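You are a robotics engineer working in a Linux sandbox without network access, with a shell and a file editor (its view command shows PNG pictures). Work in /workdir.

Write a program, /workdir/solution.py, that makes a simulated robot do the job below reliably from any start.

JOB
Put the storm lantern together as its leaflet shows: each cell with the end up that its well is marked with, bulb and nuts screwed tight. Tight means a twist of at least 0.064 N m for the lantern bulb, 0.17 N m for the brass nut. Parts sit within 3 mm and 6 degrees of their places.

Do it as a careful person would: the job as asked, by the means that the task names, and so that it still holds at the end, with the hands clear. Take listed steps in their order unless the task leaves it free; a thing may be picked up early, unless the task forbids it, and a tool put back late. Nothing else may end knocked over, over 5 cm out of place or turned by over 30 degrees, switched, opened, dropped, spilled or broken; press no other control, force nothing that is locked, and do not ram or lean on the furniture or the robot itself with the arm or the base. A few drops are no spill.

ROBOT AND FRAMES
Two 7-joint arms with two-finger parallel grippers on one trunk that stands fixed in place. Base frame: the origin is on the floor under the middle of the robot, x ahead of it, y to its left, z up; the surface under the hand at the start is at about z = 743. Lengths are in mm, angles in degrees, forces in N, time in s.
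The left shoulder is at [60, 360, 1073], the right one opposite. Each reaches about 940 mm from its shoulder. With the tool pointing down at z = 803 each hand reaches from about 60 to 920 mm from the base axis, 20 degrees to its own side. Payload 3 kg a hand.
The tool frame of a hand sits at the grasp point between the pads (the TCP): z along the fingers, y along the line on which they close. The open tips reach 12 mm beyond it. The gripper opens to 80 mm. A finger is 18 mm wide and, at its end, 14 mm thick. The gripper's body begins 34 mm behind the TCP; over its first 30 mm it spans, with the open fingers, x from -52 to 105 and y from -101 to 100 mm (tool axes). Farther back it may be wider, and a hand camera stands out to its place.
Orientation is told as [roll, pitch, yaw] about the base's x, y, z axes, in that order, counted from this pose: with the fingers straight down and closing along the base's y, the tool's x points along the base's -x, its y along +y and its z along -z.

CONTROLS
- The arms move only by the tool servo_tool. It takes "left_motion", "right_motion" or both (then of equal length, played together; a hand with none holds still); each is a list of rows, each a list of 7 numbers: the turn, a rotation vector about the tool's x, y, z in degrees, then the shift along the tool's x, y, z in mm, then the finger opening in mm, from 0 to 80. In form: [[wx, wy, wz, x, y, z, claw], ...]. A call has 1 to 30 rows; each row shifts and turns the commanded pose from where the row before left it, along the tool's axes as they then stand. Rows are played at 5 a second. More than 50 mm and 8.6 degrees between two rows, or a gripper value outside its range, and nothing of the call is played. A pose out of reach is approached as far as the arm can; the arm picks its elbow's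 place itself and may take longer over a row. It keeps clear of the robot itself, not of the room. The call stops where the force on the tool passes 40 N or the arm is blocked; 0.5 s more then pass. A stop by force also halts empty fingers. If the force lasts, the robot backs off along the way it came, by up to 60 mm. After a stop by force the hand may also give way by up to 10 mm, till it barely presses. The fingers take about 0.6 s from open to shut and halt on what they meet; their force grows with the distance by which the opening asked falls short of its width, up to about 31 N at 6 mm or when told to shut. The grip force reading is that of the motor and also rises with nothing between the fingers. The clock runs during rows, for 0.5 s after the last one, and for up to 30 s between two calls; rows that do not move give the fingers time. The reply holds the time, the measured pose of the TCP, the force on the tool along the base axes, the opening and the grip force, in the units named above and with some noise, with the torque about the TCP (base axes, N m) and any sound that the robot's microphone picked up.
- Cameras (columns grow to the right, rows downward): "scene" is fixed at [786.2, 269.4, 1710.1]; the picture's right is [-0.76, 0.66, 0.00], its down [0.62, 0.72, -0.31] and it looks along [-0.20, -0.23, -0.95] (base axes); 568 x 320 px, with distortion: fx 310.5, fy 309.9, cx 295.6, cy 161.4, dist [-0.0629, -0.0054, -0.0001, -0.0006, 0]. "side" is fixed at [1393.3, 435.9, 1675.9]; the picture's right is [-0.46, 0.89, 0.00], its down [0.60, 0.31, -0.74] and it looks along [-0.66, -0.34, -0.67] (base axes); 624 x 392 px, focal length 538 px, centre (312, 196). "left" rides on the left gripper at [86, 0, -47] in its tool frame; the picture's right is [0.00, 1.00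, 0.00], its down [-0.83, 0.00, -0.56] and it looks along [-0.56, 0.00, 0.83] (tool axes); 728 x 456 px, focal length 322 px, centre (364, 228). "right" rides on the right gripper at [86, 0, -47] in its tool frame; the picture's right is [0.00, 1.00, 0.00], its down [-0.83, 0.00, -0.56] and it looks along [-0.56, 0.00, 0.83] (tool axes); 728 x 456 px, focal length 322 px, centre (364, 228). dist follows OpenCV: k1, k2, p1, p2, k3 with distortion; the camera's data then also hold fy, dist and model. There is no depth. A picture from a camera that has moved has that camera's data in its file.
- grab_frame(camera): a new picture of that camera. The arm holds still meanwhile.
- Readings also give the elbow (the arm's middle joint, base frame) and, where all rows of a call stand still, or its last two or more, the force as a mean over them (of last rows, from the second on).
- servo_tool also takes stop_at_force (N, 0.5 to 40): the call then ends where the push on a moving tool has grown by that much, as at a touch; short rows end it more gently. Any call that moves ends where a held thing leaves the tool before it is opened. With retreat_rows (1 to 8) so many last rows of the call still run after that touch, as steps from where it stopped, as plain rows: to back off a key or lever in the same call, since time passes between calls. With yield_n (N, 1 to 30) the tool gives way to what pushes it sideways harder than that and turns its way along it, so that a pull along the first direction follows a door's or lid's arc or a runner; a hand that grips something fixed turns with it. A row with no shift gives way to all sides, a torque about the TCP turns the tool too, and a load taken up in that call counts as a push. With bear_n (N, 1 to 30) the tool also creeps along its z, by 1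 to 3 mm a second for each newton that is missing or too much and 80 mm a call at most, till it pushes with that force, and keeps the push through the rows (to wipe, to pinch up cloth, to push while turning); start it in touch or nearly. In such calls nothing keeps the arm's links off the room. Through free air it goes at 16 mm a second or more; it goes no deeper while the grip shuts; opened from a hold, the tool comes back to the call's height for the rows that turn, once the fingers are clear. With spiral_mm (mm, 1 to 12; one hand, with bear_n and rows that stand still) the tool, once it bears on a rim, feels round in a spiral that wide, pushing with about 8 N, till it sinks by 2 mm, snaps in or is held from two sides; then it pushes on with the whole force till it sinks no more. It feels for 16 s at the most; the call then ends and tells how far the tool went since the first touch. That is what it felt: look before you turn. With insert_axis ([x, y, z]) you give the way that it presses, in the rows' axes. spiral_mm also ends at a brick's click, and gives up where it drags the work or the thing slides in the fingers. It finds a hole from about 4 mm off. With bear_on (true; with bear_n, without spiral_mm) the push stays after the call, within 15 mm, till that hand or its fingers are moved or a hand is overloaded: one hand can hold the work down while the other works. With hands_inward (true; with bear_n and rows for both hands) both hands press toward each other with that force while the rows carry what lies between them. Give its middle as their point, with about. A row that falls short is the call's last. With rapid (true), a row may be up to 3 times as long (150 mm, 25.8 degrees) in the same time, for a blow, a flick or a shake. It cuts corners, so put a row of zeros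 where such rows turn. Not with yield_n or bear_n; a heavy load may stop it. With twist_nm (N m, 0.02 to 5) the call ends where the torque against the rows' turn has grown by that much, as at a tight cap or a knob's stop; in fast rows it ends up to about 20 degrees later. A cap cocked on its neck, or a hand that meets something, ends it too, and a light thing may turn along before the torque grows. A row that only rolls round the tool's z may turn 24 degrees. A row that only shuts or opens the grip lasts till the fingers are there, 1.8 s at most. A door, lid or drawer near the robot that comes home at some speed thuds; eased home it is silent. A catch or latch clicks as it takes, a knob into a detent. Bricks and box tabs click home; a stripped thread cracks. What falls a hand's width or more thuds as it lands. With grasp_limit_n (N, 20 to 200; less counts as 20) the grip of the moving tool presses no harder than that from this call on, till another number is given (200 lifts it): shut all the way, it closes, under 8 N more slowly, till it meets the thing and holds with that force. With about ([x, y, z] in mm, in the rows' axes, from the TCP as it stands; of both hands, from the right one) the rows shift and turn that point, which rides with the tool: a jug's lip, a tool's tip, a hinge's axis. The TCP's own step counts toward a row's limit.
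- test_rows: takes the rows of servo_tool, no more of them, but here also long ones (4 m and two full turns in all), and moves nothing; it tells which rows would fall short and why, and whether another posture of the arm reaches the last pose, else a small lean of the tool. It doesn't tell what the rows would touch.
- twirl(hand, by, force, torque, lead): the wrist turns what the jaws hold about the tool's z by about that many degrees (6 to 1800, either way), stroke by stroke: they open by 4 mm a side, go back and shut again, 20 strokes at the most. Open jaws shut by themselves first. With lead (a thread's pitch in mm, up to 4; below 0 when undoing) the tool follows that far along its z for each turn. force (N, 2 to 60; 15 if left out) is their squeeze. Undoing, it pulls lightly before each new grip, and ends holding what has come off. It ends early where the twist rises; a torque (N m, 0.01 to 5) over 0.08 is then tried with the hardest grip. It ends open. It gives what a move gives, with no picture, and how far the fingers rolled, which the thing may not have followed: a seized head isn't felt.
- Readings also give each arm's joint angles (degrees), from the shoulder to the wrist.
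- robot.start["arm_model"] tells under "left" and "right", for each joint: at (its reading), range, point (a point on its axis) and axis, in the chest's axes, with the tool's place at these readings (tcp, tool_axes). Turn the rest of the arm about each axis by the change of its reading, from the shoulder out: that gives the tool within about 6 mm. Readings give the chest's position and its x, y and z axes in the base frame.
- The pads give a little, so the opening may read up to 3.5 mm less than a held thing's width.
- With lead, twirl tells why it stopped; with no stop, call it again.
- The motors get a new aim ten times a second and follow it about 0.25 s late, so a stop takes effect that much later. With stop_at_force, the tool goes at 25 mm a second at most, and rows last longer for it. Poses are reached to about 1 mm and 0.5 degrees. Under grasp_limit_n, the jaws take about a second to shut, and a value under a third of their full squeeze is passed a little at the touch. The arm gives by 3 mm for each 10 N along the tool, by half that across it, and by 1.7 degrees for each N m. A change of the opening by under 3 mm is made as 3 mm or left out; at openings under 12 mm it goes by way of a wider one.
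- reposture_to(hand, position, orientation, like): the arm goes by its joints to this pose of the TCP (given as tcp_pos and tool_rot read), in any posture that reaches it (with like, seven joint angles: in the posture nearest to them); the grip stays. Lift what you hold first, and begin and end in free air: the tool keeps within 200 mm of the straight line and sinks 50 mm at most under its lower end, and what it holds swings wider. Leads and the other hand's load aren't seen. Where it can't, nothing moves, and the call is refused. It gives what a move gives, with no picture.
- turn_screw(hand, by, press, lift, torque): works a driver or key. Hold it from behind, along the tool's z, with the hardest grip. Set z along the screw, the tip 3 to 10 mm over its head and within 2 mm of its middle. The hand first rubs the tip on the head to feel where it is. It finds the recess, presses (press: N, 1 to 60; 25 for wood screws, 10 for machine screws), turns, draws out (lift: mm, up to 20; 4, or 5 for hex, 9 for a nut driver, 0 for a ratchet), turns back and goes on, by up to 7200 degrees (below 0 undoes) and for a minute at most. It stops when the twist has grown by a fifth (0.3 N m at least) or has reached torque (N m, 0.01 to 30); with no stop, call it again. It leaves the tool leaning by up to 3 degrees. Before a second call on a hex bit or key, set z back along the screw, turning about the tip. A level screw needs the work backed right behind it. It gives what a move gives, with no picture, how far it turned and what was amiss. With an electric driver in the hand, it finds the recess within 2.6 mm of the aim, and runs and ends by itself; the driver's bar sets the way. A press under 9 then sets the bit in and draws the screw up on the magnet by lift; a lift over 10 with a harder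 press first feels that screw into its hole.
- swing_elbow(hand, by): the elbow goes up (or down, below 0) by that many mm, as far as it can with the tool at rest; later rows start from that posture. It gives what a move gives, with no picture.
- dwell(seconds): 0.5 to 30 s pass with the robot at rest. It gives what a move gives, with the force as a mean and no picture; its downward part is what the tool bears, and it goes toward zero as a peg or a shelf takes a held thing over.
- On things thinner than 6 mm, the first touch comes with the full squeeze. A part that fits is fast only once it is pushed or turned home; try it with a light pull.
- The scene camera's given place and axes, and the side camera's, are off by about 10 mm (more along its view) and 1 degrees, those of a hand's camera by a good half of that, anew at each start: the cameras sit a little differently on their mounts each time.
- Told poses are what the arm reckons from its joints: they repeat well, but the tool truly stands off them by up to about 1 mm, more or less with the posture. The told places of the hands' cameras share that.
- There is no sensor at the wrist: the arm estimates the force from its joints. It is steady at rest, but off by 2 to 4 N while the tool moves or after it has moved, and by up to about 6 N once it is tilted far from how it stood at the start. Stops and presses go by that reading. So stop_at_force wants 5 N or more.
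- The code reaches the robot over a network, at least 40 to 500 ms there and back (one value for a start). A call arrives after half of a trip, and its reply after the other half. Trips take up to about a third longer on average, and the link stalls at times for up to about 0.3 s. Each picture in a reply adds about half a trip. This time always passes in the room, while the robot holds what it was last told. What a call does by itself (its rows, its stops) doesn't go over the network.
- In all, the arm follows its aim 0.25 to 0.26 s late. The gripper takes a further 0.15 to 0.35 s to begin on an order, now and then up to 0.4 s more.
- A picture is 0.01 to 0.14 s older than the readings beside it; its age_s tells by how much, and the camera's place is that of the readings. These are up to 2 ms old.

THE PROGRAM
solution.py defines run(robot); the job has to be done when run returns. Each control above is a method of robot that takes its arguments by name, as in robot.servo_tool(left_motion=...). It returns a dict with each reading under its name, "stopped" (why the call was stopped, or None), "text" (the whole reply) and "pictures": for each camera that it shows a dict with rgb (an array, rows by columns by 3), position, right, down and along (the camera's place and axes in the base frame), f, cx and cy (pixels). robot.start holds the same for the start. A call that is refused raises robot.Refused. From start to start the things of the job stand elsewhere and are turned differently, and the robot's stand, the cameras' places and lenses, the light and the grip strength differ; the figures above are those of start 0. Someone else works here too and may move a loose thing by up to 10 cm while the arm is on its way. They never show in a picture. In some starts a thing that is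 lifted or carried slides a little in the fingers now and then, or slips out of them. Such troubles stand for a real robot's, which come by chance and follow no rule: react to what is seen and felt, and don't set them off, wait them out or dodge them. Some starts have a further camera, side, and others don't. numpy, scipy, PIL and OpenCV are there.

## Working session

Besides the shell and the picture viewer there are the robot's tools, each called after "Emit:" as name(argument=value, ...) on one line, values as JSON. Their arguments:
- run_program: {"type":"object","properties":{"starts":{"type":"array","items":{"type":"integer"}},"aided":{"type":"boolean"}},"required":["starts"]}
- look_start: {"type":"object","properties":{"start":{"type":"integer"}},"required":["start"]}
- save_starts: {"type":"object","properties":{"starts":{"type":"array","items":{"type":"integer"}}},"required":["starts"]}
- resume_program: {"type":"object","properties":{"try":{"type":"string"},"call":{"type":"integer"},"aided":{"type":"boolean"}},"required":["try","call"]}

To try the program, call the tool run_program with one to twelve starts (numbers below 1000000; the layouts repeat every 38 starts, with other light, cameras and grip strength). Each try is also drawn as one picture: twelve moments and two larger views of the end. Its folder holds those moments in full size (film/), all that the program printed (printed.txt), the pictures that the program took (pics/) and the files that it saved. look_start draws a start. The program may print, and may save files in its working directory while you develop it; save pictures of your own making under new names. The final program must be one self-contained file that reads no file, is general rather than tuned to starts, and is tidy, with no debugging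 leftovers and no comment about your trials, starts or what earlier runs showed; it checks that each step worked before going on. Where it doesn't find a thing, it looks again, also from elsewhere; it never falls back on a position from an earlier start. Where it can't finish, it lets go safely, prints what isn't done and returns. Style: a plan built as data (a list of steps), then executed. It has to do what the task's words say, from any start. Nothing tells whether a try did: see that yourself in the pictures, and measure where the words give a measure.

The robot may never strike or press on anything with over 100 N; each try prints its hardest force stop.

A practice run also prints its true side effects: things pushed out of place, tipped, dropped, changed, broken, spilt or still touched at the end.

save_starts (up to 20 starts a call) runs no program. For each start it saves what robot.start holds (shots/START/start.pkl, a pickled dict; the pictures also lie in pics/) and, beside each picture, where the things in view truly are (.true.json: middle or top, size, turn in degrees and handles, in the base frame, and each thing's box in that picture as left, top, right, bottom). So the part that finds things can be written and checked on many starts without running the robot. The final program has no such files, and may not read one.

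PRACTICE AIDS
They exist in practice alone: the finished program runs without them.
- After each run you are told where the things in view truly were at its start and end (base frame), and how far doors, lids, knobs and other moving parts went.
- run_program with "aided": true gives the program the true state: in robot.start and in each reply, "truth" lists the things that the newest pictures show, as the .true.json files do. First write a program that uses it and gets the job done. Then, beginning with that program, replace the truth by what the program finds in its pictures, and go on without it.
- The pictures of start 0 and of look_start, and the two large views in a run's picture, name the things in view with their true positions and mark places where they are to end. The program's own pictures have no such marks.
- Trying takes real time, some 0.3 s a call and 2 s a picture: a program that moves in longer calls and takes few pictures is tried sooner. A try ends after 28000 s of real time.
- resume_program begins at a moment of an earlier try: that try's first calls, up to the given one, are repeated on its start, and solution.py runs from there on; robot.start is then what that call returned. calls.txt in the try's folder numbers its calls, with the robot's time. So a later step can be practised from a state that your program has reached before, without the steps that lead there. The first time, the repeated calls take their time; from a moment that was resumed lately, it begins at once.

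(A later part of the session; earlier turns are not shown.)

Emit:
run_program(starts=[60,62,66,68,71,74,75,86,85,110,119,121])

```text
start 60: the program ran to its end; ended at 1434 s after 797 calls; force stops 0; side effects: none; picture: runs/046_start60/film.png
truly, at the start (base frame, mm): lantern base middle [543.0, -173.0, 829.0], turned 143.0 degrees; lantern cell middle [821.0, 43.0, 774.0], turned -24.0 degrees; lantern cell middle [684.0, 110.0, 774.0], turned 170.0 degrees; lantern cell middle [750.0, 53.0, 774.0], turned 145.0 degrees; lantern cell middle [708.0, -63.0, 774.0], turned 98.0 degrees; battery lid middle [747.0, -192.0, 765.0], turned 77.0 degrees; reflector cone middle [684.0, 2.0, 751.0], turned -173.0 degrees; lantern globe middle [413.0, 55.0, 781.0], turned -106.0 degrees; lantern hood middle [357.0, -100.0, 770.0], turned 20.0 degrees; lantern bulb middle [559.0, -18.0, 758.0], turned -115.0 degrees; brass nut middle [556.0, 59.0, 751.0], turned -1.0 degrees; brass nut middle [491.0, 9.0, 751.0], turned -147.0 degrees; storm lantern leaflet middle [602.0, -428.0, 873.0], turned 173.0 degrees; spinner crank middle [750.0, -614.0, 1028.0], turned to 0.0 degrees (shut 0.0, open 360.0)
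truly, at the end (base frame, mm): lantern base middle [541.0, -174.0, 829.0], turned 143.0 degrees; lantern cell middle [537.0, -142.0, 780.0], turned -24.0 degrees; lantern cell middle [573.0, -170.0, 780.0], turned -87.0 degrees; lantern cell middle [545.0, -207.0, 780.0], turned 69.0 degrees; lantern cell middle [509.0, -179.0, 780.0], turned 50.0 degrees; battery lid middle [541.0, -174.0, 813.0], turned 143.0 degrees; reflector cone middle [541.0, -174.0, 825.0], turned 0.0 degrees; lantern globe middle [541.0, -174.0, 855.0], turned -124.0 degrees; lantern hood middle [541.0, -174.0, 914.0], turned 143.0 degrees; lantern bulb middle [541.0, -174.0, 850.0], turned 14.0 degrees; brass nut middle [590.0, -212.0, 906.0], turned 130.0 degrees; brass nut middle [492.0, -137.0, 906.0], turned 13.0 degrees
truly, parts that move: spinner crank turns from 0 (shut) to 360 (open) degrees: 0 at the start, 0 to 0 on the way, 0 at the end
The lantern is put together.

start 62: the program ran to its end; ended at 1637 s after 908 calls; force stops 0; side effects: none; picture: runs/046_start62/film.png
truly, at the start (base frame, mm): lantern base middle [501.0, -54.0, 829.0], turned -9.0 degrees; lantern cell middle [744.0, 261.0, 774.0], turned -114.0 degrees; lantern cell middle [547.0, 184.0, 774.0], turned 62.0 degrees; lantern cell middle [808.0, 101.0, 774.0], turned -141.0 degrees; lantern cell middle [683.0, 128.0, 774.0], turned -80.0 degrees; battery lid middle [670.0, 1.0, 765.0], turned -85.0 degrees; reflector cone middle [580.0, 123.0, 751.0], turned 0.0 degrees; lantern globe middle [389.0, 188.0, 781.0], turned -62.0 degrees; lantern hood middle [297.0, 27.0, 770.0], turned 111.0 degrees; lantern bulb middle [535.0, 52.0, 758.0], turned 162.0 degrees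; brass nut middle [538.0, 252.0, 751.0], turned 52.0 degrees; brass nut middle [462.0, 119.0, 751.0], turned -104.0 degrees; storm lantern leaflet middle [422.0, -272.0, 873.0], turned 170.0 degrees; spinner crank middle [650.0, -464.0, 1028.0], turned to 0.0 degrees (shut 0.0, open 360.0); salad oil bottle middle [830.0, -470.0, 999.0], turned 80.0 degrees; large tier middle [857.0, 197.0, 756.0], turned 180.0 degrees
truly, at the end (base frame, mm): lantern base middle [499.0, -56.0, 829.0], turned -12.0 degrees; lantern cell middle [481.0, -29.0, 780.0], turned 85.0 degrees; lantern cell middle [472.0, -73.0, 780.0], turned 40.0 degrees; lantern cell middle [516.0, -83.0, 780.0], turned -46.0 degrees; lantern cell middle [526.0, -38.0, 780.0], turned 79.0 degrees; battery lid middle [499.0, -56.0, 813.0], turned 169.0 degrees; reflector cone middle [499.0, -57.0, 825.0], turned 135.0 degrees; lantern globe middle [499.0, -57.0, 855.0], turned -33.0 degrees; lantern hood middle [499.0, -56.0, 914.0], turned 168.0 degrees; lantern bulb middle [499.0, -56.0, 850.0], turned -59.0 degrees; brass nut middle [559.0, -68.0, 906.0], turned 69.0 degrees; brass nut middle [438.0, -43.0, 906.0], turned -95.0 degrees; spinner crank middle [650.0, -464.0, 1028.0], turned to 0.0 degrees (shut 0.0, open 360.0); spinner lid middle [650.0, -630.0, 1073.0], turned -90.0 degrees; storm lantern leaflet middle [422.0, -272.0, 873.0], turned 170.0 degrees; spinner basket middle [650.0, -630.0, 967.0], turned to 0.0 degrees (shut 0.0, open 360.0)
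truly, parts that move: spinner crank turns from 0 (shut) to 360 (open) degrees: 0 at the start, 0 to 0 on the way, 0 at the end; spinner basket turns from 0 (shut) to 360 (open) degrees: 0 at the start, 0 to 0 on the way, 0 at the end
Trouble as I put in a cell with its plus end up: the left arm stopped in row 4 (left hand): the held thing left the tool; the commanded pose is now the measured one.
Trouble as I put in a cell with its minus end up: the left arm stopped in row 4 (left hand): the held thing left the tool; the commanded pose is now the measured one.
Trouble as I set the second nut on its rod: the left arm stopped in row 6 (left hand): the held thing left the tool; the commanded pose is now the measured one.
The lantern is put together.

start 66: the program ran to its end; ended at 2061 s after 920 calls; force stops 0; side effects: none; picture: runs/046_start66/film.png
truly, at the start (base frame, mm): lantern base middle [618.0, -114.0, 829.0], turned 15.0 degrees; lantern cell middle [824.0, 156.0, 774.0], turned -153.0 degrees; lantern cell middle [758.0, 153.0, 774.0], turned -63.0 degrees; lantern cell middle [854.0, -7.0, 774.0], turned 139.0 degrees; lantern cell middle [715.0, -4.0, 774.0], turned -148.0 degrees; battery lid middle [779.0, -122.0, 765.0], turned -89.0 degrees; reflector cone middle [523.0, 118.0, 751.0], turned -92.0 degrees; lantern globe middle [382.0, 15.0, 781.0], turned -104.0 degrees; lantern hood middle [411.0, -148.0, 770.0], turned 71.0 degrees; lantern bulb middle [615.0, 21.0, 758.0], turned -174.0 degrees; brass nut middle [582.0, 103.0, 751.0], turned 31.0 degrees; brass nut middle [551.0, -12.0, 751.0], turned -60.0 degrees; storm lantern leaflet middle [634.0, -413.0, 873.0], turned -179.0 degrees; spinner crank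 middle [750.0, -564.0, 1028.0], turned to 0.0 degrees (shut 0.0, open 360.0)
truly, at the end (base frame, mm): lantern base middle [619.0, -114.0, 829.0], turned 12.0 degrees; lantern cell middle [647.0, -131.0, 780.0], turned -70.0 degrees; lantern cell middle [602.0, -141.0, 780.0], turned -127.0 degrees; lantern cell middle [592.0, -96.0, 780.0], turned 147.0 degrees; lantern cell middle [638.0, -86.0, 780.0], turned 37.0 degrees; battery lid middle [620.0, -114.0, 813.0], turned 12.0 degrees; reflector cone middle [620.0, -114.0, 825.0], turned 115.0 degrees; lantern globe middle [620.0, -114.0, 855.0], turned 94.0 degrees; lantern hood middle [620.0, -114.0, 914.0], turned 11.0 degrees; lantern bulb middle [620.0, -114.0, 850.0], turned -97.0 degrees; brass nut middle [680.0, -101.0, 906.0], turned 57.0 degrees; brass nut middle [559.0, -126.0, 906.0], turned -4.0 degrees
truly, parts that move: spinner crank turns from 0 (shut) to 360 (open) degrees: 0 at the start, 0 to 0 on the way, 0 at the end
Trouble as I set the first nut on its rod: the fingers shut to 0 mm where the brass nut should be.
Trouble as I set the second nut on its rod: no hand can bring the brass nut to its place.
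The lantern is put together.

start 68: the program ran to its end; ended at 1563 s after 807 calls; force stops 0; side effects: none; picture: runs/046_start68/film.png
truly, at the start (base frame, mm): lantern base middle [535.0, -119.0, 829.0], turned 46.0 degrees; lantern cell middle [793.0, 200.0, 774.0], turned 172.0 degrees; lantern cell middle [596.0, 158.0, 774.0], turned -91.0 degrees; lantern cell middle [796.0, 90.0, 774.0], turned 54.0 degrees; lantern cell middle [708.0, 54.0, 774.0], turned -68.0 degrees; battery lid middle [712.0, -71.0, 765.0], turned -178.0 degrees; reflector cone middle [564.0, 41.0, 751.0], turned -92.0 degrees; lantern globe middle [351.0, 161.0, 781.0], turned 169.0 degrees; lantern hood middle [319.0, -48.0, 770.0], turned 122.0 degrees; lantern bulb middle [466.0, 91.0, 758.0], turned -74.0 degrees; brass nut middle [445.0, 10.0, 751.0], turned -27.0 degrees; brass nut middle [528.0, 184.0, 751.0], turned -40.0 degrees; storm lantern leaflet middle [493.0, -345.0, 873.0], turned -174.0 degrees; spinner crank middle [700.0, -514.0, 1028.0], turned to 0.0 degrees (shut 0.0, open 360.0)
truly, at the end (base frame, mm): lantern base middle [533.0, -120.0, 829.0], turned 44.0 degrees; lantern cell middle [501.0, -119.0, 780.0], turned -138.0 degrees; lantern cell middle [534.0, -88.0, 780.0], turned 83.0 degrees; lantern cell middle [566.0, -122.0, 780.0], turned 149.0 degrees; lantern cell middle [533.0, -153.0, 780.0], turned -75.0 degrees; battery lid middle [534.0, -120.0, 813.0], turned 44.0 degrees; reflector cone middle [533.0, -121.0, 825.0], turned 132.0 degrees; lantern globe middle [534.0, -120.0, 855.0], turned 173.0 degrees; lantern hood middle [533.0, -121.0, 914.0], turned 43.0 degrees; lantern bulb middle [534.0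, -120.0, 850.0], turned -101.0 degrees; brass nut middle [578.0, -77.0, 906.0], turned 32.0 degrees; brass nut middle [488.0, -163.0, 906.0], turned 130.0 degrees; spinner crank middle [700.0, -514.0, 1028.0], turned to 0.0 degrees (shut 0.0, open 360.0); storm lantern leaflet middle [493.0, -345.0, 873.0], turned -174.0 degrees
truly, parts that move: spinner crank turns from 0 (shut) to 360 (open) degrees: 0 at the start, 0 to 0 on the way, 0 at the end
The lantern is put together.

start 71: the program ran to its end; ended at 1325 s after 767 calls; force stops 0; side effects: none; picture: runs/046_start71/film.png
truly, at the start (base frame, mm): lantern base middle [564.0, -78.0, 829.0], turned -18.0 degrees; lantern cell middle [811.0, 148.0, 774.0], turned -44.0 degrees; lantern cell middle [737.0, 111.0, 774.0], turned 63.0 degrees; lantern cell middle [821.0, 9.0, 774.0], turned 100.0 degrees; lantern cell middle [741.0, -9.0, 774.0], turned 180.0 degrees; battery lid middle [773.0, -117.0, 765.0], turned 173.0 degrees; reflector cone middle [594.0, 108.0, 751.0], turned 175.0 degrees; lantern globe middle [365.0, 81.0, 781.0], turned 131.0 degrees; lantern hood middle [367.0, -67.0, 770.0], turned 143.0 degrees; lantern bulb middle [598.0, 37.0, 758.0], turned -125.0 degrees; brass nut middle [521.0, 62.0, 751.0], turned -168.0 degrees; brass nut middle [469.0, 88.0, 751.0], turned -166.0 degrees; storm lantern leaflet middle [652.0, -396.0, 873.0], turned -175.0 degrees; spinner crank middle [750.0, -564.0, 1028.0], turned to 0.0 degrees (shut 0.0, open 360.0); salad oil bottle middle [930.0, -570.0, 999.0], turned 80.0 degrees
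truly, at the end (base frame, mm): lantern base middle [565.0, -78.0, 829.0], turned -21.0 degrees; lantern cell middle [577.0, -108.0, 780.0], turned -153.0 degrees; lantern cell middle [535.0, -92.0, 780.0], turned 121.0 degrees; lantern cell middle [552.0, -48.0, 780.0], turned 154.0 degrees; lantern cell middle [595.0, -64.0, 780.0], turned -31.0 degrees; battery lid middle [565.0, -78.0, 813.0], turned -21.0 degrees; reflector cone middle [566.0, -79.0, 825.0], turned 65.0 degrees; lantern globe middle [565.0, -79.0, 855.0], turned 55.0 degrees; lantern hood middle [565.0, -79.0, 914.0], turned 159.0 degrees; lantern bulb middle [565.0, -78.0, 850.0], turned 32.0 degrees; brass nut middle [623.0, -100.0, 906.0], turned -87.0 degrees; brass nut middle [507.0, -56.0, 906.0], turned 42.0 degrees
truly, parts that move: spinner crank turns from 0 (shut) to 360 (open) degrees: 0 at the start, 0 to 0 on the way, 0 at the end
The lantern is put together.

start 74: the program ran to its end; ended at 1582 s after 812 calls; force stops 0; side effects: none; picture: runs/046_start74/film.png
truly, at the start (base frame, mm): lantern base middle [616.0, -91.0, 829.0], turned -54.0 degrees; lantern cell middle [825.0, 119.0, 774.0], turned -33.0 degrees; lantern cell middle [544.0, 158.0, 774.0], turned -85.0 degrees; lantern cell middle [843.0, 16.0, 774.0], turned 64.0 degrees; lantern cell middle [695.0, 114.0, 774.0], turned 93.0 degrees; battery lid middle [793.0, -77.0, 765.0], turned -178.0 degrees; reflector cone middle [639.0, 51.0, 751.0], turned -143.0 degrees; lantern globe middle [431.0, -146.0, 781.0], turned 175.0 degrees; lantern hood middle [382.0, -50.0, 770.0], turned 180.0 degrees; lantern bulb middle [489.0, 49.0, 758.0], turned 150.0 degrees; brass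 nut middle [564.0, 39.0, 751.0], turned 76.0 degrees; brass nut middle [409.0, 41.0, 751.0], turned -161.0 degrees; storm lantern leaflet middle [577.0, -341.0, 873.0], turned -176.0 degrees; spinner crank middle [750.0, -564.0, 1028.0], turned to 0.0 degrees (shut 0.0, open 360.0); large tier middle [957.0, 97.0, 756.0], turned 180.0 degrees
truly, at the end (base frame, mm): lantern base middle [618.0, -93.0, 829.0], turned -55.0 degrees; lantern cell middle [612.0, -125.0, 780.0], turned 133.0 degrees; lantern cell middle [586.0, -87.0, 780.0], turned 151.0 degrees; lantern cell middle [624.0, -62.0, 780.0], turned -114.0 degrees; lantern cell middle [650.0, -98.0, 780.0], turned 38.0 degrees; battery lid middle [617.0, -93.0, 813.0], turned -54.0 degrees; reflector cone middle [617.0, -93.0, 825.0], turned 163.0 degrees; lantern globe middle [618.0, -92.0, 855.0], turned 95.0 degrees; lantern hood middle [618.0, -93.0, 914.0], turned 125.0 degrees; lantern bulb middle [617.0, -93.0, 850.0], turned 0.0 degrees; brass nut middle [653.0, -144.0, 906.0], turned -110.0 degrees; brass nut middle [582.0, -42.0, 906.0], turned 152.0 degrees
truly, parts that move: spinner crank turns from 0 (shut) to 360 (open) degrees: 0 at the start, 0 to 0 on the way, 0 at the end
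The lantern is put together.

start 75: the program ran to its end; ended at 1437 s after 807 calls; force stops 0; side effects: none; picture: runs/046_start75/film.png
truly, at the start (base frame, mm): lantern base middle [556.0, -105.0, 829.0], turned 123.0 degrees; lantern cell middle [784.0, 183.0, 774.0], turned -65.0 degrees; lantern cell middle [423.0, 47.0, 774.0], turned -79.0 degrees; lantern cell middle [867.0, 26.0, 774.0], turned -61.0 degrees; lantern cell middle [598.0, 68.0, 774.0], turned 14.0 degrees; battery lid middle [761.0, -104.0, 765.0], turned -120.0 degrees; reflector cone middle [669.0, 40.0, 751.0], turned 12.0 degrees; lantern globe middle [325.0, 124.0, 781.0], turned 19.0 degrees; lantern hood middle [296.0, -41.0, 770.0], turned -78.0 degrees; lantern bulb middle [518.0, 73.0, 758.0], turned -141.0 degrees; brass nut middle [500.0, 180.0, 751.0], turned 169.0 degrees; brass nut middle [707.0, 116.0, 751.0], turned -13.0 degrees; spinner crank middle [700.0, -514.0, 1028.0], turned to 0.0 degrees (shut 0.0, open 360.0); storm lantern leaflet middle [505.0, -311.0, 873.0], turned -180.0 degrees; lid middle [880.0, -520.0, 1093.0], turned 80.0 degrees; salad oil bottle middle [880.0, -520.0, 999.0], turned 80.0 degrees
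truly, at the end (base frame, mm): lantern base middle [555.0, -104.0, 829.0], turned 121.0 degrees; lantern cell middle [564.0, -73.0, 780.0], turned -2.0 degrees; lantern cell middle [524.0, -97.0, 780.0], turned 172.0 degrees; lantern cell middle [547.0, -135.0, 780.0], turned 143.0 degrees; lantern cell middle [587.0, -112.0, 780.0], turned 111.0 degrees; battery lid middle [555.0, -104.0, 813.0], turned 122.0 degrees; reflector cone middle [556.0, -104.0, 825.0], turned 96.0 degrees; lantern globe middle [555.0, -104.0, 855.0], turned -35.0 degrees; lantern hood middle [555.0, -104.0, 914.0], turned -59.0 degrees; lantern bulb middle [555.0, -104.0, 850.0], turned -5.0 degrees; brass nut middle [523.0, -51.0, 906.0], turned -134.0 degrees; brass nut middle [587.0, -157.0, 906.0], turned -87.0 degrees; spinner crank middle [700.0, -514.0, 1028.0], turned to 0.0 degrees (shut 0.0, open 360.0); storm lantern leaflet middle [505.0, -311.0, 873.0], turned -180.0 degrees
truly, parts that move: spinner crank turns from 0 (shut) to 360 (open) degrees: 0 at the start, 0 to 0 on the way, 0 at the end
The lantern is put together.

start 86: the program ran to its end; ended at 1664 s after 824 calls; force stops 0; side effects: none; picture: runs/046_start86/film.png
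truly, at the start (base frame, mm): lantern base middle [535.0, -58.0, 829.0], turned 104.0 degrees; lantern cell middle [759.0, 110.0, 774.0], turned 144.0 degrees; lantern cell middle [412.0, 207.0, 774.0], turned 10.0 degrees; lantern cell middle [820.0, 118.0, 774.0], turned 107.0 degrees; lantern cell middle [678.0, 50.0, 774.0], turned 142.0 degrees; battery lid middle [722.0, -70.0, 765.0], turned 29.0 degrees; reflector cone middle [644.0, 165.0, 751.0], turned -68.0 degrees; lantern globe middle [490.0, 120.0, 781.0], turned 60.0 degrees; lantern hood middle [326.0, -48.0, 770.0], turned -63.0 degrees; lantern bulb middle [600.0, 80.0, 758.0], turned -10.0 degrees; brass nut middle [299.0, 166.0, 751.0], turned 86.0 degrees; brass nut middle [291.0, 98.0, 751.0], turned 32.0 degrees; storm lantern leaflet middle [650.0, -321.0, 873.0], turned -171.0 degrees
truly, at the end (base frame, mm): lantern base middle [533.0, -59.0, 829.0], turned 104.0 degrees; lantern cell middle [550.0, -32.0, 780.0], turned 100.0 degrees; lantern cell middle [561.0, -76.0, 780.0], turned 29.0 degrees; lantern cell middle [516.0, -86.0, 780.0], turned -29.0 degrees; lantern cell middle [505.0, -42.0, 780.0], turned 61.0 degrees; battery lid middle [533.0, -60.0, 813.0], turned -76.0 degrees; reflector cone middle [533.0, -60.0, 825.0], turned -142.0 degrees; lantern globe middle [534.0, -60.0, 855.0], turned 133.0 degrees; lantern hood middle [534.0, -59.0, 914.0], turned -76.0 degrees; lantern bulb middle [533.0, -60.0, 850.0], turned -101.0 degrees; brass nut middle [548.0, -119.0, 906.0], turned 73.0 degrees; brass nut middle [518.0, 1.0, 906.0], turned 7.0 degrees; spinner crank middle [700.0, -514.0, 1028.0], turned to 0.0 degrees (shut 0.0, open 360.0)
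truly, parts that move: spinner crank turns from 0 (shut) to 360 (open) degrees: 0 at the start, 0 to 0 on the way, 0 at the end
The lantern is put together.

start 85: the program ran to its end; ended at 1616 s after 765 calls; force stops 0; side effects: none; picture: runs/046_start85/film.png
truly, at the start (base frame, mm): lantern base middle [742.0, -219.0, 829.0], turned 0.0 degrees; lantern cell middle [617.0, 33.0, 774.0], turned -12.0 degrees; lantern cell middle [632.0, -127.0, 774.0], turned 6.0 degrees; lantern cell middle [765.0, 192.0, 774.0], turned 23.0 degrees; lantern cell middle [688.0, 19.0, 774.0], turned -28.0 degrees; battery lid middle [841.0, 43.0, 765.0], turned -90.0 degrees; reflector cone middle [697.0, -71.0, 751.0], turned 41.0 degrees; lantern globe middle [701.0, -353.0, 781.0], turned 36.0 degrees; lantern hood middle [866.0, -375.0, 770.0], turned 83.0 degrees; lantern bulb middle [796.0, -93.0, 758.0], turned 94.0 degrees; brass nut middle [633.0, -242.0, 751.0], turned 166.0 degrees; brass nut middle [879.0, -193.0, 751.0], turned 111.0 degrees; large tier middle [653.0, 207.0, 756.0], turned -90.0 degrees; auger cap middle [625.0, 313.0, 757.0], turned -90.0 degrees; small tier middle [757.0, 281.0, 756.0], turned -90.0 degrees; thumb nut middle [625.0, 383.0, 751.0], turned -90.0 degrees
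truly, at the end (base frame, mm): 
Trouble as I bring everything within reach: the right arm stopped in row 4 (right hand): the held thing left the tool; the commanded pose is now the measured one.
Trouble as I put in a cell with its plus end up: the right arm stopped (right hand): the held thing left the tool; the commanded pose is now the measured one.
Trouble as I set the first nut on its rod: the right arm stopped in row 7 (right hand): the held thing left the tool; the commanded pose is now the measured one.
Trouble as I set the first nut on its rod: no hand can get at the brass nut.
Trouble as I set the first nut on its rod: no hand can get at the brass nut.
Trouble as I set the first nut on its rod: no hand can get at the brass nut.
Trouble as I set the first nut on its rod: no hand can get at the brass nut.
Not done: set the first nut on its rod; run the first nut down; set the second nut on its rod; run the second nut down; screw the second nut tight; screw the first nut tight; go over the second nut again.

start 110: the program ran to its end; ended at 1355 s after 640 calls; force stops 0; side effects: none; picture: runs/046_start110/film.png
truly, at the start (base frame, mm): lantern base middle [802.0, -140.0, 829.0], turned 6.0 degrees; lantern cell middle [611.0, 79.0, 774.0], turned 171.0 degrees; lantern cell middle [654.0, 12.0, 774.0], turned -52.0 degrees; lantern cell middle [703.0, 123.0, 774.0], turned 82.0 degrees; lantern cell middle [724.0, 56.0, 774.0], turned -109.0 degrees; battery lid middle [846.0, 36.0, 765.0], turned -87.0 degrees; reflector cone middle [590.0, -215.0, 751.0], turned 89.0 degrees; lantern globe middle [672.0, -94.0, 781.0], turned -156.0 degrees; lantern hood middle [798.0, -388.0, 770.0], turned 6.0 degrees; lantern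 bulb middle [575.0, -115.0, 756.0], turned -109.0 degrees; brass nut middle [625.0, -373.0, 751.0], turned -160.0 degrees; brass nut middle [913.0, -213.0, 751.0], turned 118.0 degrees; large tier middle [653.0, 207.0, 756.0], turned -90.0 degrees; auger cap middle [625.0, 313.0, 757.0], turned -90.0 degrees; thumb nut middle [625.0, 383.0, 751.0], turned -90.0 degrees; small tier middle [757.0, 281.0, 756.0], turned -90.0 degrees
truly, at the end (base frame, mm): lantern base middle [802.0, -183.0, 829.0], turned 30.0 degrees; lantern cell middle [794.0, -214.0, 780.0], turned -168.0 degrees; lantern cell middle [811.0, -151.0, 780.0], turned 108.0 degrees; lantern cell middle [771.0, -174.0, 780.0], turned -36.0 degrees; lantern cell middle [834.0, -192.0, 780.0], turned -33.0 degrees; battery lid middle [803.0, -183.0, 813.0], turned -150.0 degrees; reflector cone middle [802.0, -183.0, 825.0], turned 90.0 degrees; lantern globe middle [803.0, -183.0, 855.0], turned -2.0 degrees; lantern hood middle [802.0, -183.0, 914.0], turned 30.0 degrees; lantern bulb middle [803.0, -183.0, 850.0], turned -99.0 degrees; brass nut middle [625.0, -373.0, 751.0], turned -160.0 degrees; brass nut middle [680.0, -250.0, 751.0], turned 177.0 degrees
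Trouble as I set the first nut on its rod: no hand can get at the brass nut.
Trouble as I set the first nut on its rod: no hand can get at the brass nut.
Trouble as I set the first nut on its rod: no hand can get at the brass nut.
Trouble as I set the first nut on its rod: no hand can get at the brass nut.
Trouble as I set the first nut on its rod: no hand can get at the brass nut.
Not done: set the first nut on its rod; run the first nut down; set the second nut on its rod; run the second nut down; screw the second nut tight; screw the first nut tight; go over the second nut again.

start 119: the program ran to its end; ended at 1420 s after 793 calls; force stops 0; side effects: none; picture: runs/046_start119/film.png
truly, at the start (base frame, mm): lantern base middle [612.0, -52.0, 829.0], turned -176.0 degrees; lantern cell middle [826.0, 91.0, 774.0], turned 33.0 degrees; lantern cell middle [673.0, 84.0, 774.0], turned 122.0 degrees; lantern cell middle [792.0, -114.0, 774.0], turned -43.0 degrees; lantern cell middle [741.0, 104.0, 774.0], turned -173.0 degrees; battery lid middle [787.0, -13.0, 765.0], turned -179.0 degrees; reflector cone middle [677.0, 198.0, 751.0], turned 147.0 degrees; lantern globe middle [458.0, 128.0, 781.0], turned 22.0 degrees; lantern hood middle [414.0, -8.0, 770.0], turned 77.0 degrees; lantern bulb middle [545.0, 126.0, 758.0], turned -121.0 degrees; brass nut middle [392.0, 224.0, 751.0], turned -8.0 degrees; brass nut middle [600.0, 215.0, 751.0], turned 152.0 degrees; storm lantern leaflet middle [626.0, -319.0, 873.0], turned -169.0 degrees; spinner crank middle [750.0, -514.0, 1028.0], turned to 0.0 degrees (shut 0.0, open 360.0)
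truly, at the end (base frame, mm): lantern base middle [611.0, -53.0, 829.0], turned -177.0 degrees; lantern cell middle [635.0, -75.0, 780.0], turned 51.0 degrees; lantern cell middle [633.0, -28.0, 780.0], turned 85.0 degrees; lantern cell middle [588.0, -31.0, 780.0], turned -68.0 degrees; lantern cell middle [589.0, -77.0, 780.0], turned 177.0 degrees; battery lid middle [612.0, -53.0, 813.0], turned 4.0 degrees; reflector cone middle [612.0, -53.0, 825.0], turned -43.0 degrees; lantern globe middle [612.0, -53.0, 855.0], turned 70.0 degrees; lantern hood middle [612.0, -52.0, 914.0], turned -177.0 degrees; lantern bulb middle [612.0, -53.0, 850.0], turned 56.0 degrees; brass nut middle [549.0, -56.0, 906.0], turned -83.0 degrees; brass nut middle [673.0, -49.0, 906.0], turned 132.0 degrees; spinner crank middle [750.0, -514.0, 1028.0], turned to 0.0 degrees (shut 0.0, open 360.0)
truly, parts that move: spinner crank turns from 0 (shut) to 360 (open) degrees: 0 at the start, 0 to 0 on the way, 0 at the end
The lantern is put together.

start 121: the program ran to its end; ended at 1542 s after 839 calls; force stops 0; side effects: none; picture: runs/046_start121/film.png
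truly, at the start (base frame, mm): lantern base middle [642.0, -23.0, 829.0], turned -91.0 degrees; lantern cell middle [868.0, 191.0, 774.0], turned -134.0 degrees; lantern cell middle [805.0, 120.0, 774.0], turned -44.0 degrees; lantern cell middle [872.0, 76.0, 774.0], turned 80.0 degrees; lantern cell middle [737.0, 110.0, 774.0], turned -66.0 degrees; battery lid middle [791.0, -37.0, 765.0], turned -179.0 degrees; reflector cone middle [623.0, 173.0, 751.0], turned 178.0 degrees; lantern globe middle [328.0, 161.0, 781.0], turned -179.0 degrees; lantern hood middle [408.0, -2.0, 770.0], turned -134.0 degrees; lantern bulb middle [655.0, 97.0, 758.0], turned -102.0 degrees; brass nut middle [686.0, 221.0, 750.0], turned 33.0 degrees; brass nut middle [540.0, 108.0, 751.0], turned 137.0 degrees; storm lantern leaflet middle [696.0, -329.0, 873.0], turned -169.0 degrees
truly, at the end (base frame, mm): lantern base middle [642.0, -23.0, 829.0], turned -93.0 degrees; lantern cell middle [618.0, -45.0, 780.0], turned -164.0 degrees; lantern cell middle [664.0, -47.0, 780.0], turned 115.0 degrees; lantern cell middle [667.0, -2.0, 780.0], turned -168.0 degrees; lantern cell middle [620.0, 1.0, 780.0], turned 135.0 degrees; battery lid middle [643.0, -23.0, 813.0], turned 88.0 degrees; reflector cone middle [642.0, -23.0, 825.0], turned -25.0 degrees; lantern globe middle [643.0, -23.0, 855.0], turned -146.0 degrees; lantern hood middle [642.0, -23.0, 914.0], turned -93.0 degrees; lantern bulb middle [643.0, -23.0, 850.0], turned -38.0 degrees; brass nut middle [639.0, -85.0, 906.0], turned -142.0 degrees; brass nut middle [646.0, 39.0, 906.0], turned 68.0 degrees
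truly, parts that move: spinner crank turns from 0 (shut) to 360 (open) degrees: 0 at the start, 0 to 0 on the way, 0 at the end
The lantern is put together.
```

```bash
cd /workdir/dev; cat p5_plan.py
```

```text
# ---------------------------------------------------------------- choosing grips

PASSING = 100.0                 # how far back a hand starts and ends when a part is passed on


@dataclass
class Grasp:
    arm: Arm
    hold: np.ndarray            # the part's pose in the tool frame
    width: float
    opening: float
    cost: float


@dataclass
class Route:
    """How a part gets into the hand that puts it in: straight, or by way of the other hand or the table."""
    part: Part
    grasp: Grasp                # None where the part is in a hand already
    cost: float = 0.0
    take: np.ndarray = None     # the other hand's hold
    lay: np.ndarray = None      # where the part is put down to be taken anew


def levelled(pose):
    """The pose of a round part, spun so that its y axis is level."""
    return pose @ turn(bearing(-pose[2, :2] if np.hypot(*pose[2, :2]) > 0.03 else pose[0, :2]) * Z)


def strain(arm, tool, joints):
    """Cost of a posture near the end of the arm's reach or of a joint's range."""
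    stretch = np.linalg.norm(tool[:3, 3] - 207 * tool[:3, 2] - arm.shoulder)
    return 0.004 * stretch + 0.12 * max(0, stretch - 755) + 0.25 * max(0, 30 - arm.joint_room(joints))


class Planner:
    """Chooses grips and tool poses that keep the hands clear of everything else."""

    def __init__(self, bench):
        self.bench = bench

    def grasps(self, arm, part, options):
        """Which of the (hold, width) options the arm can take the part with where it lies, the best first."""
        points, own = self.bench.obstacles(part), part.cloud
        close = points[np.linalg.norm(points - part.middle, axis=1) < 260]
        pose = levelled(part.pose) if part.kind.round else part.pose
        found = [self.rate_grasp(arm, part, pose @ inverse(hold), width, points, close, own) for hold, width in options]
        return sorted(filter(None, found), key=lambda grasp: grasp.cost)

    def all_grasps(self, part):
        return [grasp for arm in self.bench.arms for grasp in self.grasps(arm, part, part.kind.holds)]

    def rate_grasp(self, arm, part, tool, width, points, close, own):
        lean = angle_between(tool[:3, 2], -Z)
        if lean > 57 or abs(tool[2, 1]) > 0.3:
            return None
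        opening = min(OPEN, width + 16)
        sink = max(0, TABLE + 1.5 - hand_corners(tool, finger_boxes(opening))[:, 2].min())
        tool = tool @ shift(0, 0, sink / tool[2, 2])
        joints = arm.posture(tool) if sink < 6 else None
        if joints is None or hand_gap(tool, finger_boxes(opening), own) < 0.8:
            return None
        way = [tool, tool @ shift(0, 0, -30), tool @ shift(0, 0, -65), tool @ shift(0, 0, -LOOKOUT),
               moved(tool, 50 * Z), moved(tool @ shift(0, 0, -LOOKOUT), 60 * Z)]
        gap = min(hand_gap(pose, finger_boxes(opening), close) for pose in way)
        if gap < 6:
            opening -= 8
            gap = min(hand_gap(pose, finger_boxes(opening), close) for pose in way) - 1
        headroom = min(arm.link_gap(joints, points + back * tool[:3, 2]) for back in (0, 50, LOOKOUT))
        above = [at_height(tool, TABLE + 240)] + ([way[3], at_height(way[3], TABLE + 240)] if lean > 5 else [])
        if gap < 1.5 or headroom < 3 or any(other is None or abs(other[6] - joints[6]) > 150 for other in map(arm.posture, above)):
            return None
        sight = segment_gap(apply(way[1], CAMERA), part.middle, close) if len(close) else 40
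        bumps = sum(distance(tool, bump) < 130 and np.linalg.norm(turn_between(tool, bump)) < 28 for bump in self.bench.bumps)
        cost = (0.15 * lean + max(0, 14 - gap) + 0.6 * max(0, 25 - headroom) + 0.4 * max(0, 20 - sight) + 25 * bumps
                + strain(arm, tool, joints) + 0.2 * self.bench.overhang(tool, finger_boxes(opening)))
        return Grasp(arm, inverse(tool) @ part.pose, width, opening, cost)

    def lift(self, arm):
        """Where to lift a part to: straight up, or from the rim of the table slantwise inward if there is room."""
        bench, middle = self.bench, arm.held.middle
        inward = np.clip(bench.outside(middle[None])[0] + 75, 0, 45) * unit(np.r_[TABLE_MIDDLE - middle[:2], 0])
        way = [moved(arm.aim, share * (inward + 45 * Z)) for share in (0.25, 0.5, 0.75, 1)]
        joints, points = arm.posture(way[-1]), bench.obstacles()
        clear = joints is not None and arm.link_gap(joints, points) > 15 and all(hand_gap(pose, arm.boxes(), points) > 10 for pose in way)
        return way[-1] if clear else moved(arm.aim, 45 * Z)

    def seating(self, arm, hold, width, place):
        """(cost, spin about the seat's axis, height above the seat to let go at), or None."""
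        base, kind, points = self.bench.base.pose, place.kind, self.bench.obstacles(place.part)
        seat, drops = base @ place.seat, place.drops
        points = points[(np.linalg.norm(points[:, :2] - seat[:2, 3], axis=1) < 170) & (points[:, 2] > TABLE + DECK - 4)]
        local = apply(inverse(base), points)
        rods = (local[:, 2] > DECK + 10) & (np.hypot(np.abs(local[:, 0]) - ROD_X, local[:, 1]) < 4)
        rods &= np.linalg.norm(points[:, :2] - seat[:2, 3], axis=1) > 5
        boxes, best = finger_boxes(width + 7), None
        over = max(place.entry + place.looks[0][1] + 3, HIGH + 3 - apply(seat, kind.shape.cloud)[:, 2].min())
        spins = range(0, 360, 5 if kind.round else 180)
        if place.thread:
            spins = place.thread.stroke / 2 - bearing(inverse(hold)[:3, 0]) + np.array([0, 180])
        for spin in spins:
            tool = seat @ turn(spin * Z) @ inverse(hold)
            joints = arm.posture(tool)
            if joints is None or arm.posture(moved(tool, over * Z)) is None:
                continue
            cost = strain(arm, tool, joints)
            if place.thread:
                cost += 0.2 * max(0, place.thread.stroke + 60 - arm.roll_room(joints))
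            room = min(hand_gap(moved(tool, rise * Z), boxes, points[rods]) for rise in range(drops[-1], 130, 25))
            for drop in drops[::-1]:
                pose = moved(tool, drop * Z)
                room = min(room, hand_gap(pose, boxes, points[rods]))
                if room < 3.5 or hand_gap(pose, boxes, points[~rods & (local[:, 2] < 150 if place.thread else True)]) < 1.3:
                    break
                option = cost + 0.3 * drop + max(0, 11 - room), spin, drop
                best = min(option, best or option)
        return best

    def pairings(self, giver, give, take, width, least=0.3):
        """Tool poses (giver's, taker's) that pass a part from one hold to the other above the origin; best first."""
        taker, boxes, options, pairs = self.bench.other(giver), finger_boxes(width + 16), [], []
        hand = hand_shape(round(width) + 16).cloud
        for spin in range(0, 360, 90):
            across = spun_like(take, np.eye(4)) @ turn(spin * Z) @ inverse(spun_like(give, np.eye(4)))
            room = min(hand_gap(pose, boxes, hand) for pose in (across, inverse(across)))
            for swing, lean, roll in product((65, 90, 115), (45, 62, 76, 90), range(0, 360, 30)) if room > least else ():
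                pose = turn(-np.sign(taker.shoulder[1]) * swing * Z) @ turn((180 - lean) * Y) @ turn(roll * Z)
                pair = pose @ across, pose
                depth = -min(hand_corners(tool, boxes)[:, 2].min() for tool in pair)
                slant = max(angle_between(tool[:3, 2], -Z) for tool in pair)
                options.append((0.1 * (depth + slant) + 0.5 * max(0, 8 - room) + 4 * abs(across[1, 1]), pair))
        for cost, pair in sorted(options, key=lambda option: option[0])[:60]:
            tools = [moved(tool, (520, 0, TABLE + 170)) for tool in pair]
            postures = [arm.posture(tool) for arm, tool in zip((giver, taker), tools)]
            if all(joints is not None for joints in postures):
                pairs.append((cost + sum(map(strain, (giver, taker), tools, postures)), pair))
        return [pair for _, pair in sorted(pairs, key=lambda option: option[0])]

    def meeting(self, giver, take):
        """Tool poses (giver's, taker's) for passing the held part on, low over a free piece of the table; or None."""
        bench, arms = self.bench, (giver, self.bench.other(giver))
        points, boxes = bench.obstacles()[::2], finger_boxes(giver.width + 16)
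        pairs = self.pairings(giver, giver.hold, take, giver.width)[:8]

        def cost(spot):
            to_lantern, to_middle = (np.linalg.norm(spot[:2] - at[:2]) for at in (bench.base.middle, np.array((540, 20))))
            return spot[2] + 2 * max(0, 150 - to_lantern) + 0.3 * to_middle

        def clear(arm, tool):
            if bench.overhang(tool, boxes) or hand_gap(tool, boxes, points) < 22:
                return False
            joints = arm.posture(tool)
            return joints is not None and arm.joint_room(joints) > 8 and arm.link_gap(joints, points) > 20
        spots = np.mgrid[420:700:45, -90:120:40, TABLE + 90:TABLE + 480:30].reshape(3, -1).T
        for spot, pair in product(sorted(spots, key=cost), pairs):
            if all(clear(arm, moved(tool, spot) @ shift(0, 0, -back)) for back in (PASSING, 0, 50) for arm, tool in zip(arms, pair)):
                return [moved(tool, spot) for tool in pair]
        return None

    def route(self, part, place):
        """The cheapest way to get the part into a hand that can seat it, without putting it down, or None."""
        kind, routes = part.kind, []
        straight = place.straight_holds()
        final, width = straight[0]
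        for arm in self.bench.arms:
            if not kind.round:
                for grasp in self.grasps(arm, part, straight):
                    seating = self.seating(arm, grasp.hold, width, place)
                    routes += [Route(part, grasp, grasp.cost + seating[0])] if seating else []
                continue
            seating = self.seating(arm, final, width, place)
            if not seating:
                continue
            routes += [Route(part, grasp, grasp.cost + seating[0]) for grasp in self.grasps(arm, part, straight)[:1]]
            if part.pose[2, 2] * place.seat[2, 2] < 0.5:
                routes += self.passing_routes(self.bench.other(arm), part, final, width, seating[0])
        return min(routes, key=lambda route: route.cost, default=None)

    def passing_routes(self, giver, part, take, width, cost):
        """The best route by which the giver picks the part and passes it on; hands that meet in a V can do so low."""
        def total(grasp):
            return cost + grasp.cost + 0.3 * angle_between(grasp.hold[:3, :3] @ take[2, :3], Z) - 30
        tried = []
        for grasp in sorted(self.grasps(giver, part, [option for option in part.kind.holds if option[1] == width]), key=total):
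            sort = np.round(inverse(grasp.hold)[2, [0, 2, 3]] * (5, 5, 0.2)).tolist()
            if sort not in tried and self.pairings(giver, grasp.hold, take, width, 3):
                return [Route(part, grasp, total(grasp), take=take)]
            tried.append(sort)
        return []

    def spots(self, part):
        """Free places on the table for a part, the handiest first."""
        bench, radius = self.bench, np.hypot(*(part.cloud - part.middle)[:, :2].T).max() * (1 if part.kind.round else 0.72)
        points = bench.obstacles(part)[:-1, :2]
        grid = np.mgrid[200:950:20, -450:350:20].reshape(2, -1).T
        inside = -bench.outside(grid) - radius
        room = cKDTree(points).query(grid)[0] - radius
        reach = np.sort([np.linalg.norm(grid - arm.shoulder[:2], axis=1) for arm in bench.arms], axis=0)
        cost = (0.5 * np.maximum(0, 50 - room) + 0.3 * np.maximum(0, 25 - inside) + 0.2 * np.maximum(0, reach[0] - 730)
                + 0.1 * np.maximum(0, reach[1] - 740) + 0.01 * np.linalg.norm(grid - part.middle[:2], axis=1))
        order = [k for k in np.argsort(cost) if room[k] > 12 and inside[k] > max(-30, 15 - radius)]
        chosen = []
        for spot in grid[order]:
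            if all(np.linalg.norm(spot - other) > 45 for other in chosen):
                chosen.append(spot)
        return chosen[:8]

    def lay_down(self, arm, part, hold, width, wanted):
        """A pose on the table for the part, held like this, at which `wanted()` comes true; or None."""
        points = self.bench.obstacles(part)
        others = cKDTree(points[:, :2])
        for tilt, spot in product(part.kind.tilts, self.spots(part)):
            options = []
            for yaw in range(0, 360, 30):
                pose = shift(spot, TABLE) @ turn(yaw * Z) @ part.kind.resting(tilt)
                pose = pose @ turn(-bearing(hold[2, :2]) * Z) if tilt % 180 else pose
                with part.supposed_at(pose):
                    room = others.query(part.cloud[::4, :2])[0].min()
                    grasp = room > 10 and self.rate_grasp(arm, part, pose @ inverse(hold), width, points, points, part.cloud)
                options += [(grasp.cost + 0.3 * max(0, 25 - room), pose)] if grasp else []
            for _, pose in sorted(options, key=lambda option: option[0])[:4]:
                with part.supposed_at(pose):
                    if wanted():
                        return pose
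        return None

    def shifting(self, part, wanted):
        """A route that lays the part elsewhere on the table, so that `wanted()` comes true; or None."""
        grasps = [grasp for arm in self.bench.arms for grasp in self.grasps(arm, part, part.kind.holds)[:2]]
        for grasp in sorted(grasps, key=lambda grasp: grasp.cost):
            lay = self.lay_down(grasp.arm, part, grasp.hold, grasp.width, wanted)
            if lay is not None:
                return Route(part, grasp, grasp.cost, lay=lay)
        return None

    def next_route(self, parts, place):
        """How to go on with getting one of the parts to the seat: straight, by the table, or by making room."""
        routes = list(filter(None, (self.route(part, place) for part in parts)))
        routes = routes or list(filter(None, (self.shifting(part, lambda: self.route(part, place)) for part in parts)))
        if routes:
            return min(routes, key=lambda route: route.cost)
        pairs = [(np.linalg.norm(part.middle - other.middle), part, other)
                 for part in parts if not self.all_grasps(part) for other in self.bench.standing(*parts) if not other.placed]
        for _, part, other in sorted(pairs, key=lambda pair: pair[0])[:3]:
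            route = self.shifting(other, lambda: self.all_grasps(part))
            if route:
                return route
        return None

    def onward(self, arm, place):
        """How to go on with a part that is in a hand already."""
        part, (final, width) = arm.held, place.straight_holds()[0]
        if part.kind is place.kind:
            if arm.hold[2, 2] * place.seat[2, 2] < -0.9 and self.seating(arm, arm.hold, arm.width, place):
                return Route(part, None)
            if (part.kind.round and abs(arm.width - width) < 4 and self.pairings(arm, arm.hold, final, width)
                    and self.seating(self.bench.other(arm), final, width, place)):
                return Route(part, None, take=final)
        return Route(part, None, lay=self.anywhere(arm))

    def anywhere(self, arm):
        """A pose on the table for the held part: at rest if the hand can lay it so, else as it hangs."""
        part = arm.held
        pose = self.lay_down(arm, part, arm.hold, arm.width, lambda: True)
        if pose is None:
            points, boxes = self.bench.obstacles(), arm.boxes()
            down = TABLE + 2 - hand_corners(arm.tool, boxes)[:, 2].min()
            steps = [np.r_[spot - part.middle[:2], down] for spot in self.spots(part)]
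            pose = moved(part.pose, max(steps, key=lambda step: hand_gap(moved(arm.tool, step), boxes, points)))
        return pose

    # -- making room

    def hidden(self, part):
        """Whether the lantern, built where it was found, would keep both hands from a loose part."""
        bench, loose = self.bench, self.bench.parts
        bench.parts = [Part(KINDS[name], bench.home @ shift(0, 0, z)) for name, z in (('globe', GLOBE_SEAT), ('hood', HOOD_SEAT))]
        with bench.base.supposed_at(bench.home):
            hidden = not any(self.grasps(arm, part, part.kind.holds) for arm in bench.arms)
        bench.parts = loose
        return hidden

    def slide(self, start, fars, yaws, cost, wanted):
        """(grasp, goal) for sliding the base to the cheapest pose round `start` at which `wanted()` comes true; or None."""
        bench, base, options = self.bench, self.bench.base, []
        others, outline = cKDTree(bench.obstacles(base)[:, :2]), BASE.cloud[::7]
        for far, way, yaw in product(fars, range(0, 360, 15), yaws):
            goal = moved(start, far * heading(way)) @ turn(yaw * Z)
            room = min(others.query(apply(between(base.pose, goal, share), outline)[:, :2])[0].min() for share in (0.3, 0.6, 1))
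            if room > 6 and bench.outside(goal[None, :3, 3]) < -30:
                options.append((cost(goal) + 0.5 * max(0, 16 - room), goal))
        grasps = sorted(self.all_grasps(base), key=lambda grasp: grasp.cost)
        for _, goal in sorted(options, key=lambda option: option[0])[:12]:
            with base.supposed_at(goal):
                able = [grasp for grasp in grasps if self.grasps(grasp.arm, base, [(grasp.hold, grasp.width)])]
                if able and wanted():
                    return able[0], goal
        return None

    def slide_aside(self, part):
        """A slide of the base out of the way to a part, or None."""
        base = self.bench.base
        with base.supposed_at(moved(base.pose, -500 * Z)):
            tools = [(grasp.arm, part.pose @ inverse(grasp.hold)) for grasp in self.all_grasps(part)]
        reaches = [(arm, tool, arm.posture(tool)) for arm, tool in tools]

        def cost(goal):
            points = apply(goal, BASE.cloud[::4])
            room = max(min(hand_gap(tool, finger_boxes(OPEN), points), arm.link_gap(joints, points)) for arm, tool, joints in reaches)
            return 0.05 * distance(goal, base.pose) - min(room, 25)
        return self.slide(base.pose, (44, 70, 100), (-60, -25, 0, 25, 60), cost, lambda: self.all_grasps(part)) if reaches else None

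    def slide_home(self):
        """A slide of the base to near where it was found, with both rods in an arm's reach; None if it stands so."""
        bench = self.bench

        def cost(goal):
            rods = apply(goal, [(ROD_X, 0, 0), (-ROD_X, 0, 0), (0, 35, 0), (0, -35, 0)])[:, :2]
            stretch = min(np.linalg.norm(rods - arm.shoulder[:2], axis=1).max() for arm in bench.arms)
            return max(0, stretch - 785) + 0.02 * (distance(goal, bench.home) + abs(turn_between(bench.home, goal)[2]))
        if cost(bench.base.pose) < 0.5:
            return None
        return self.slide(bench.home, (5, 20, 32, 42), (-14, 0, 12, 24), cost, lambda: True)
```

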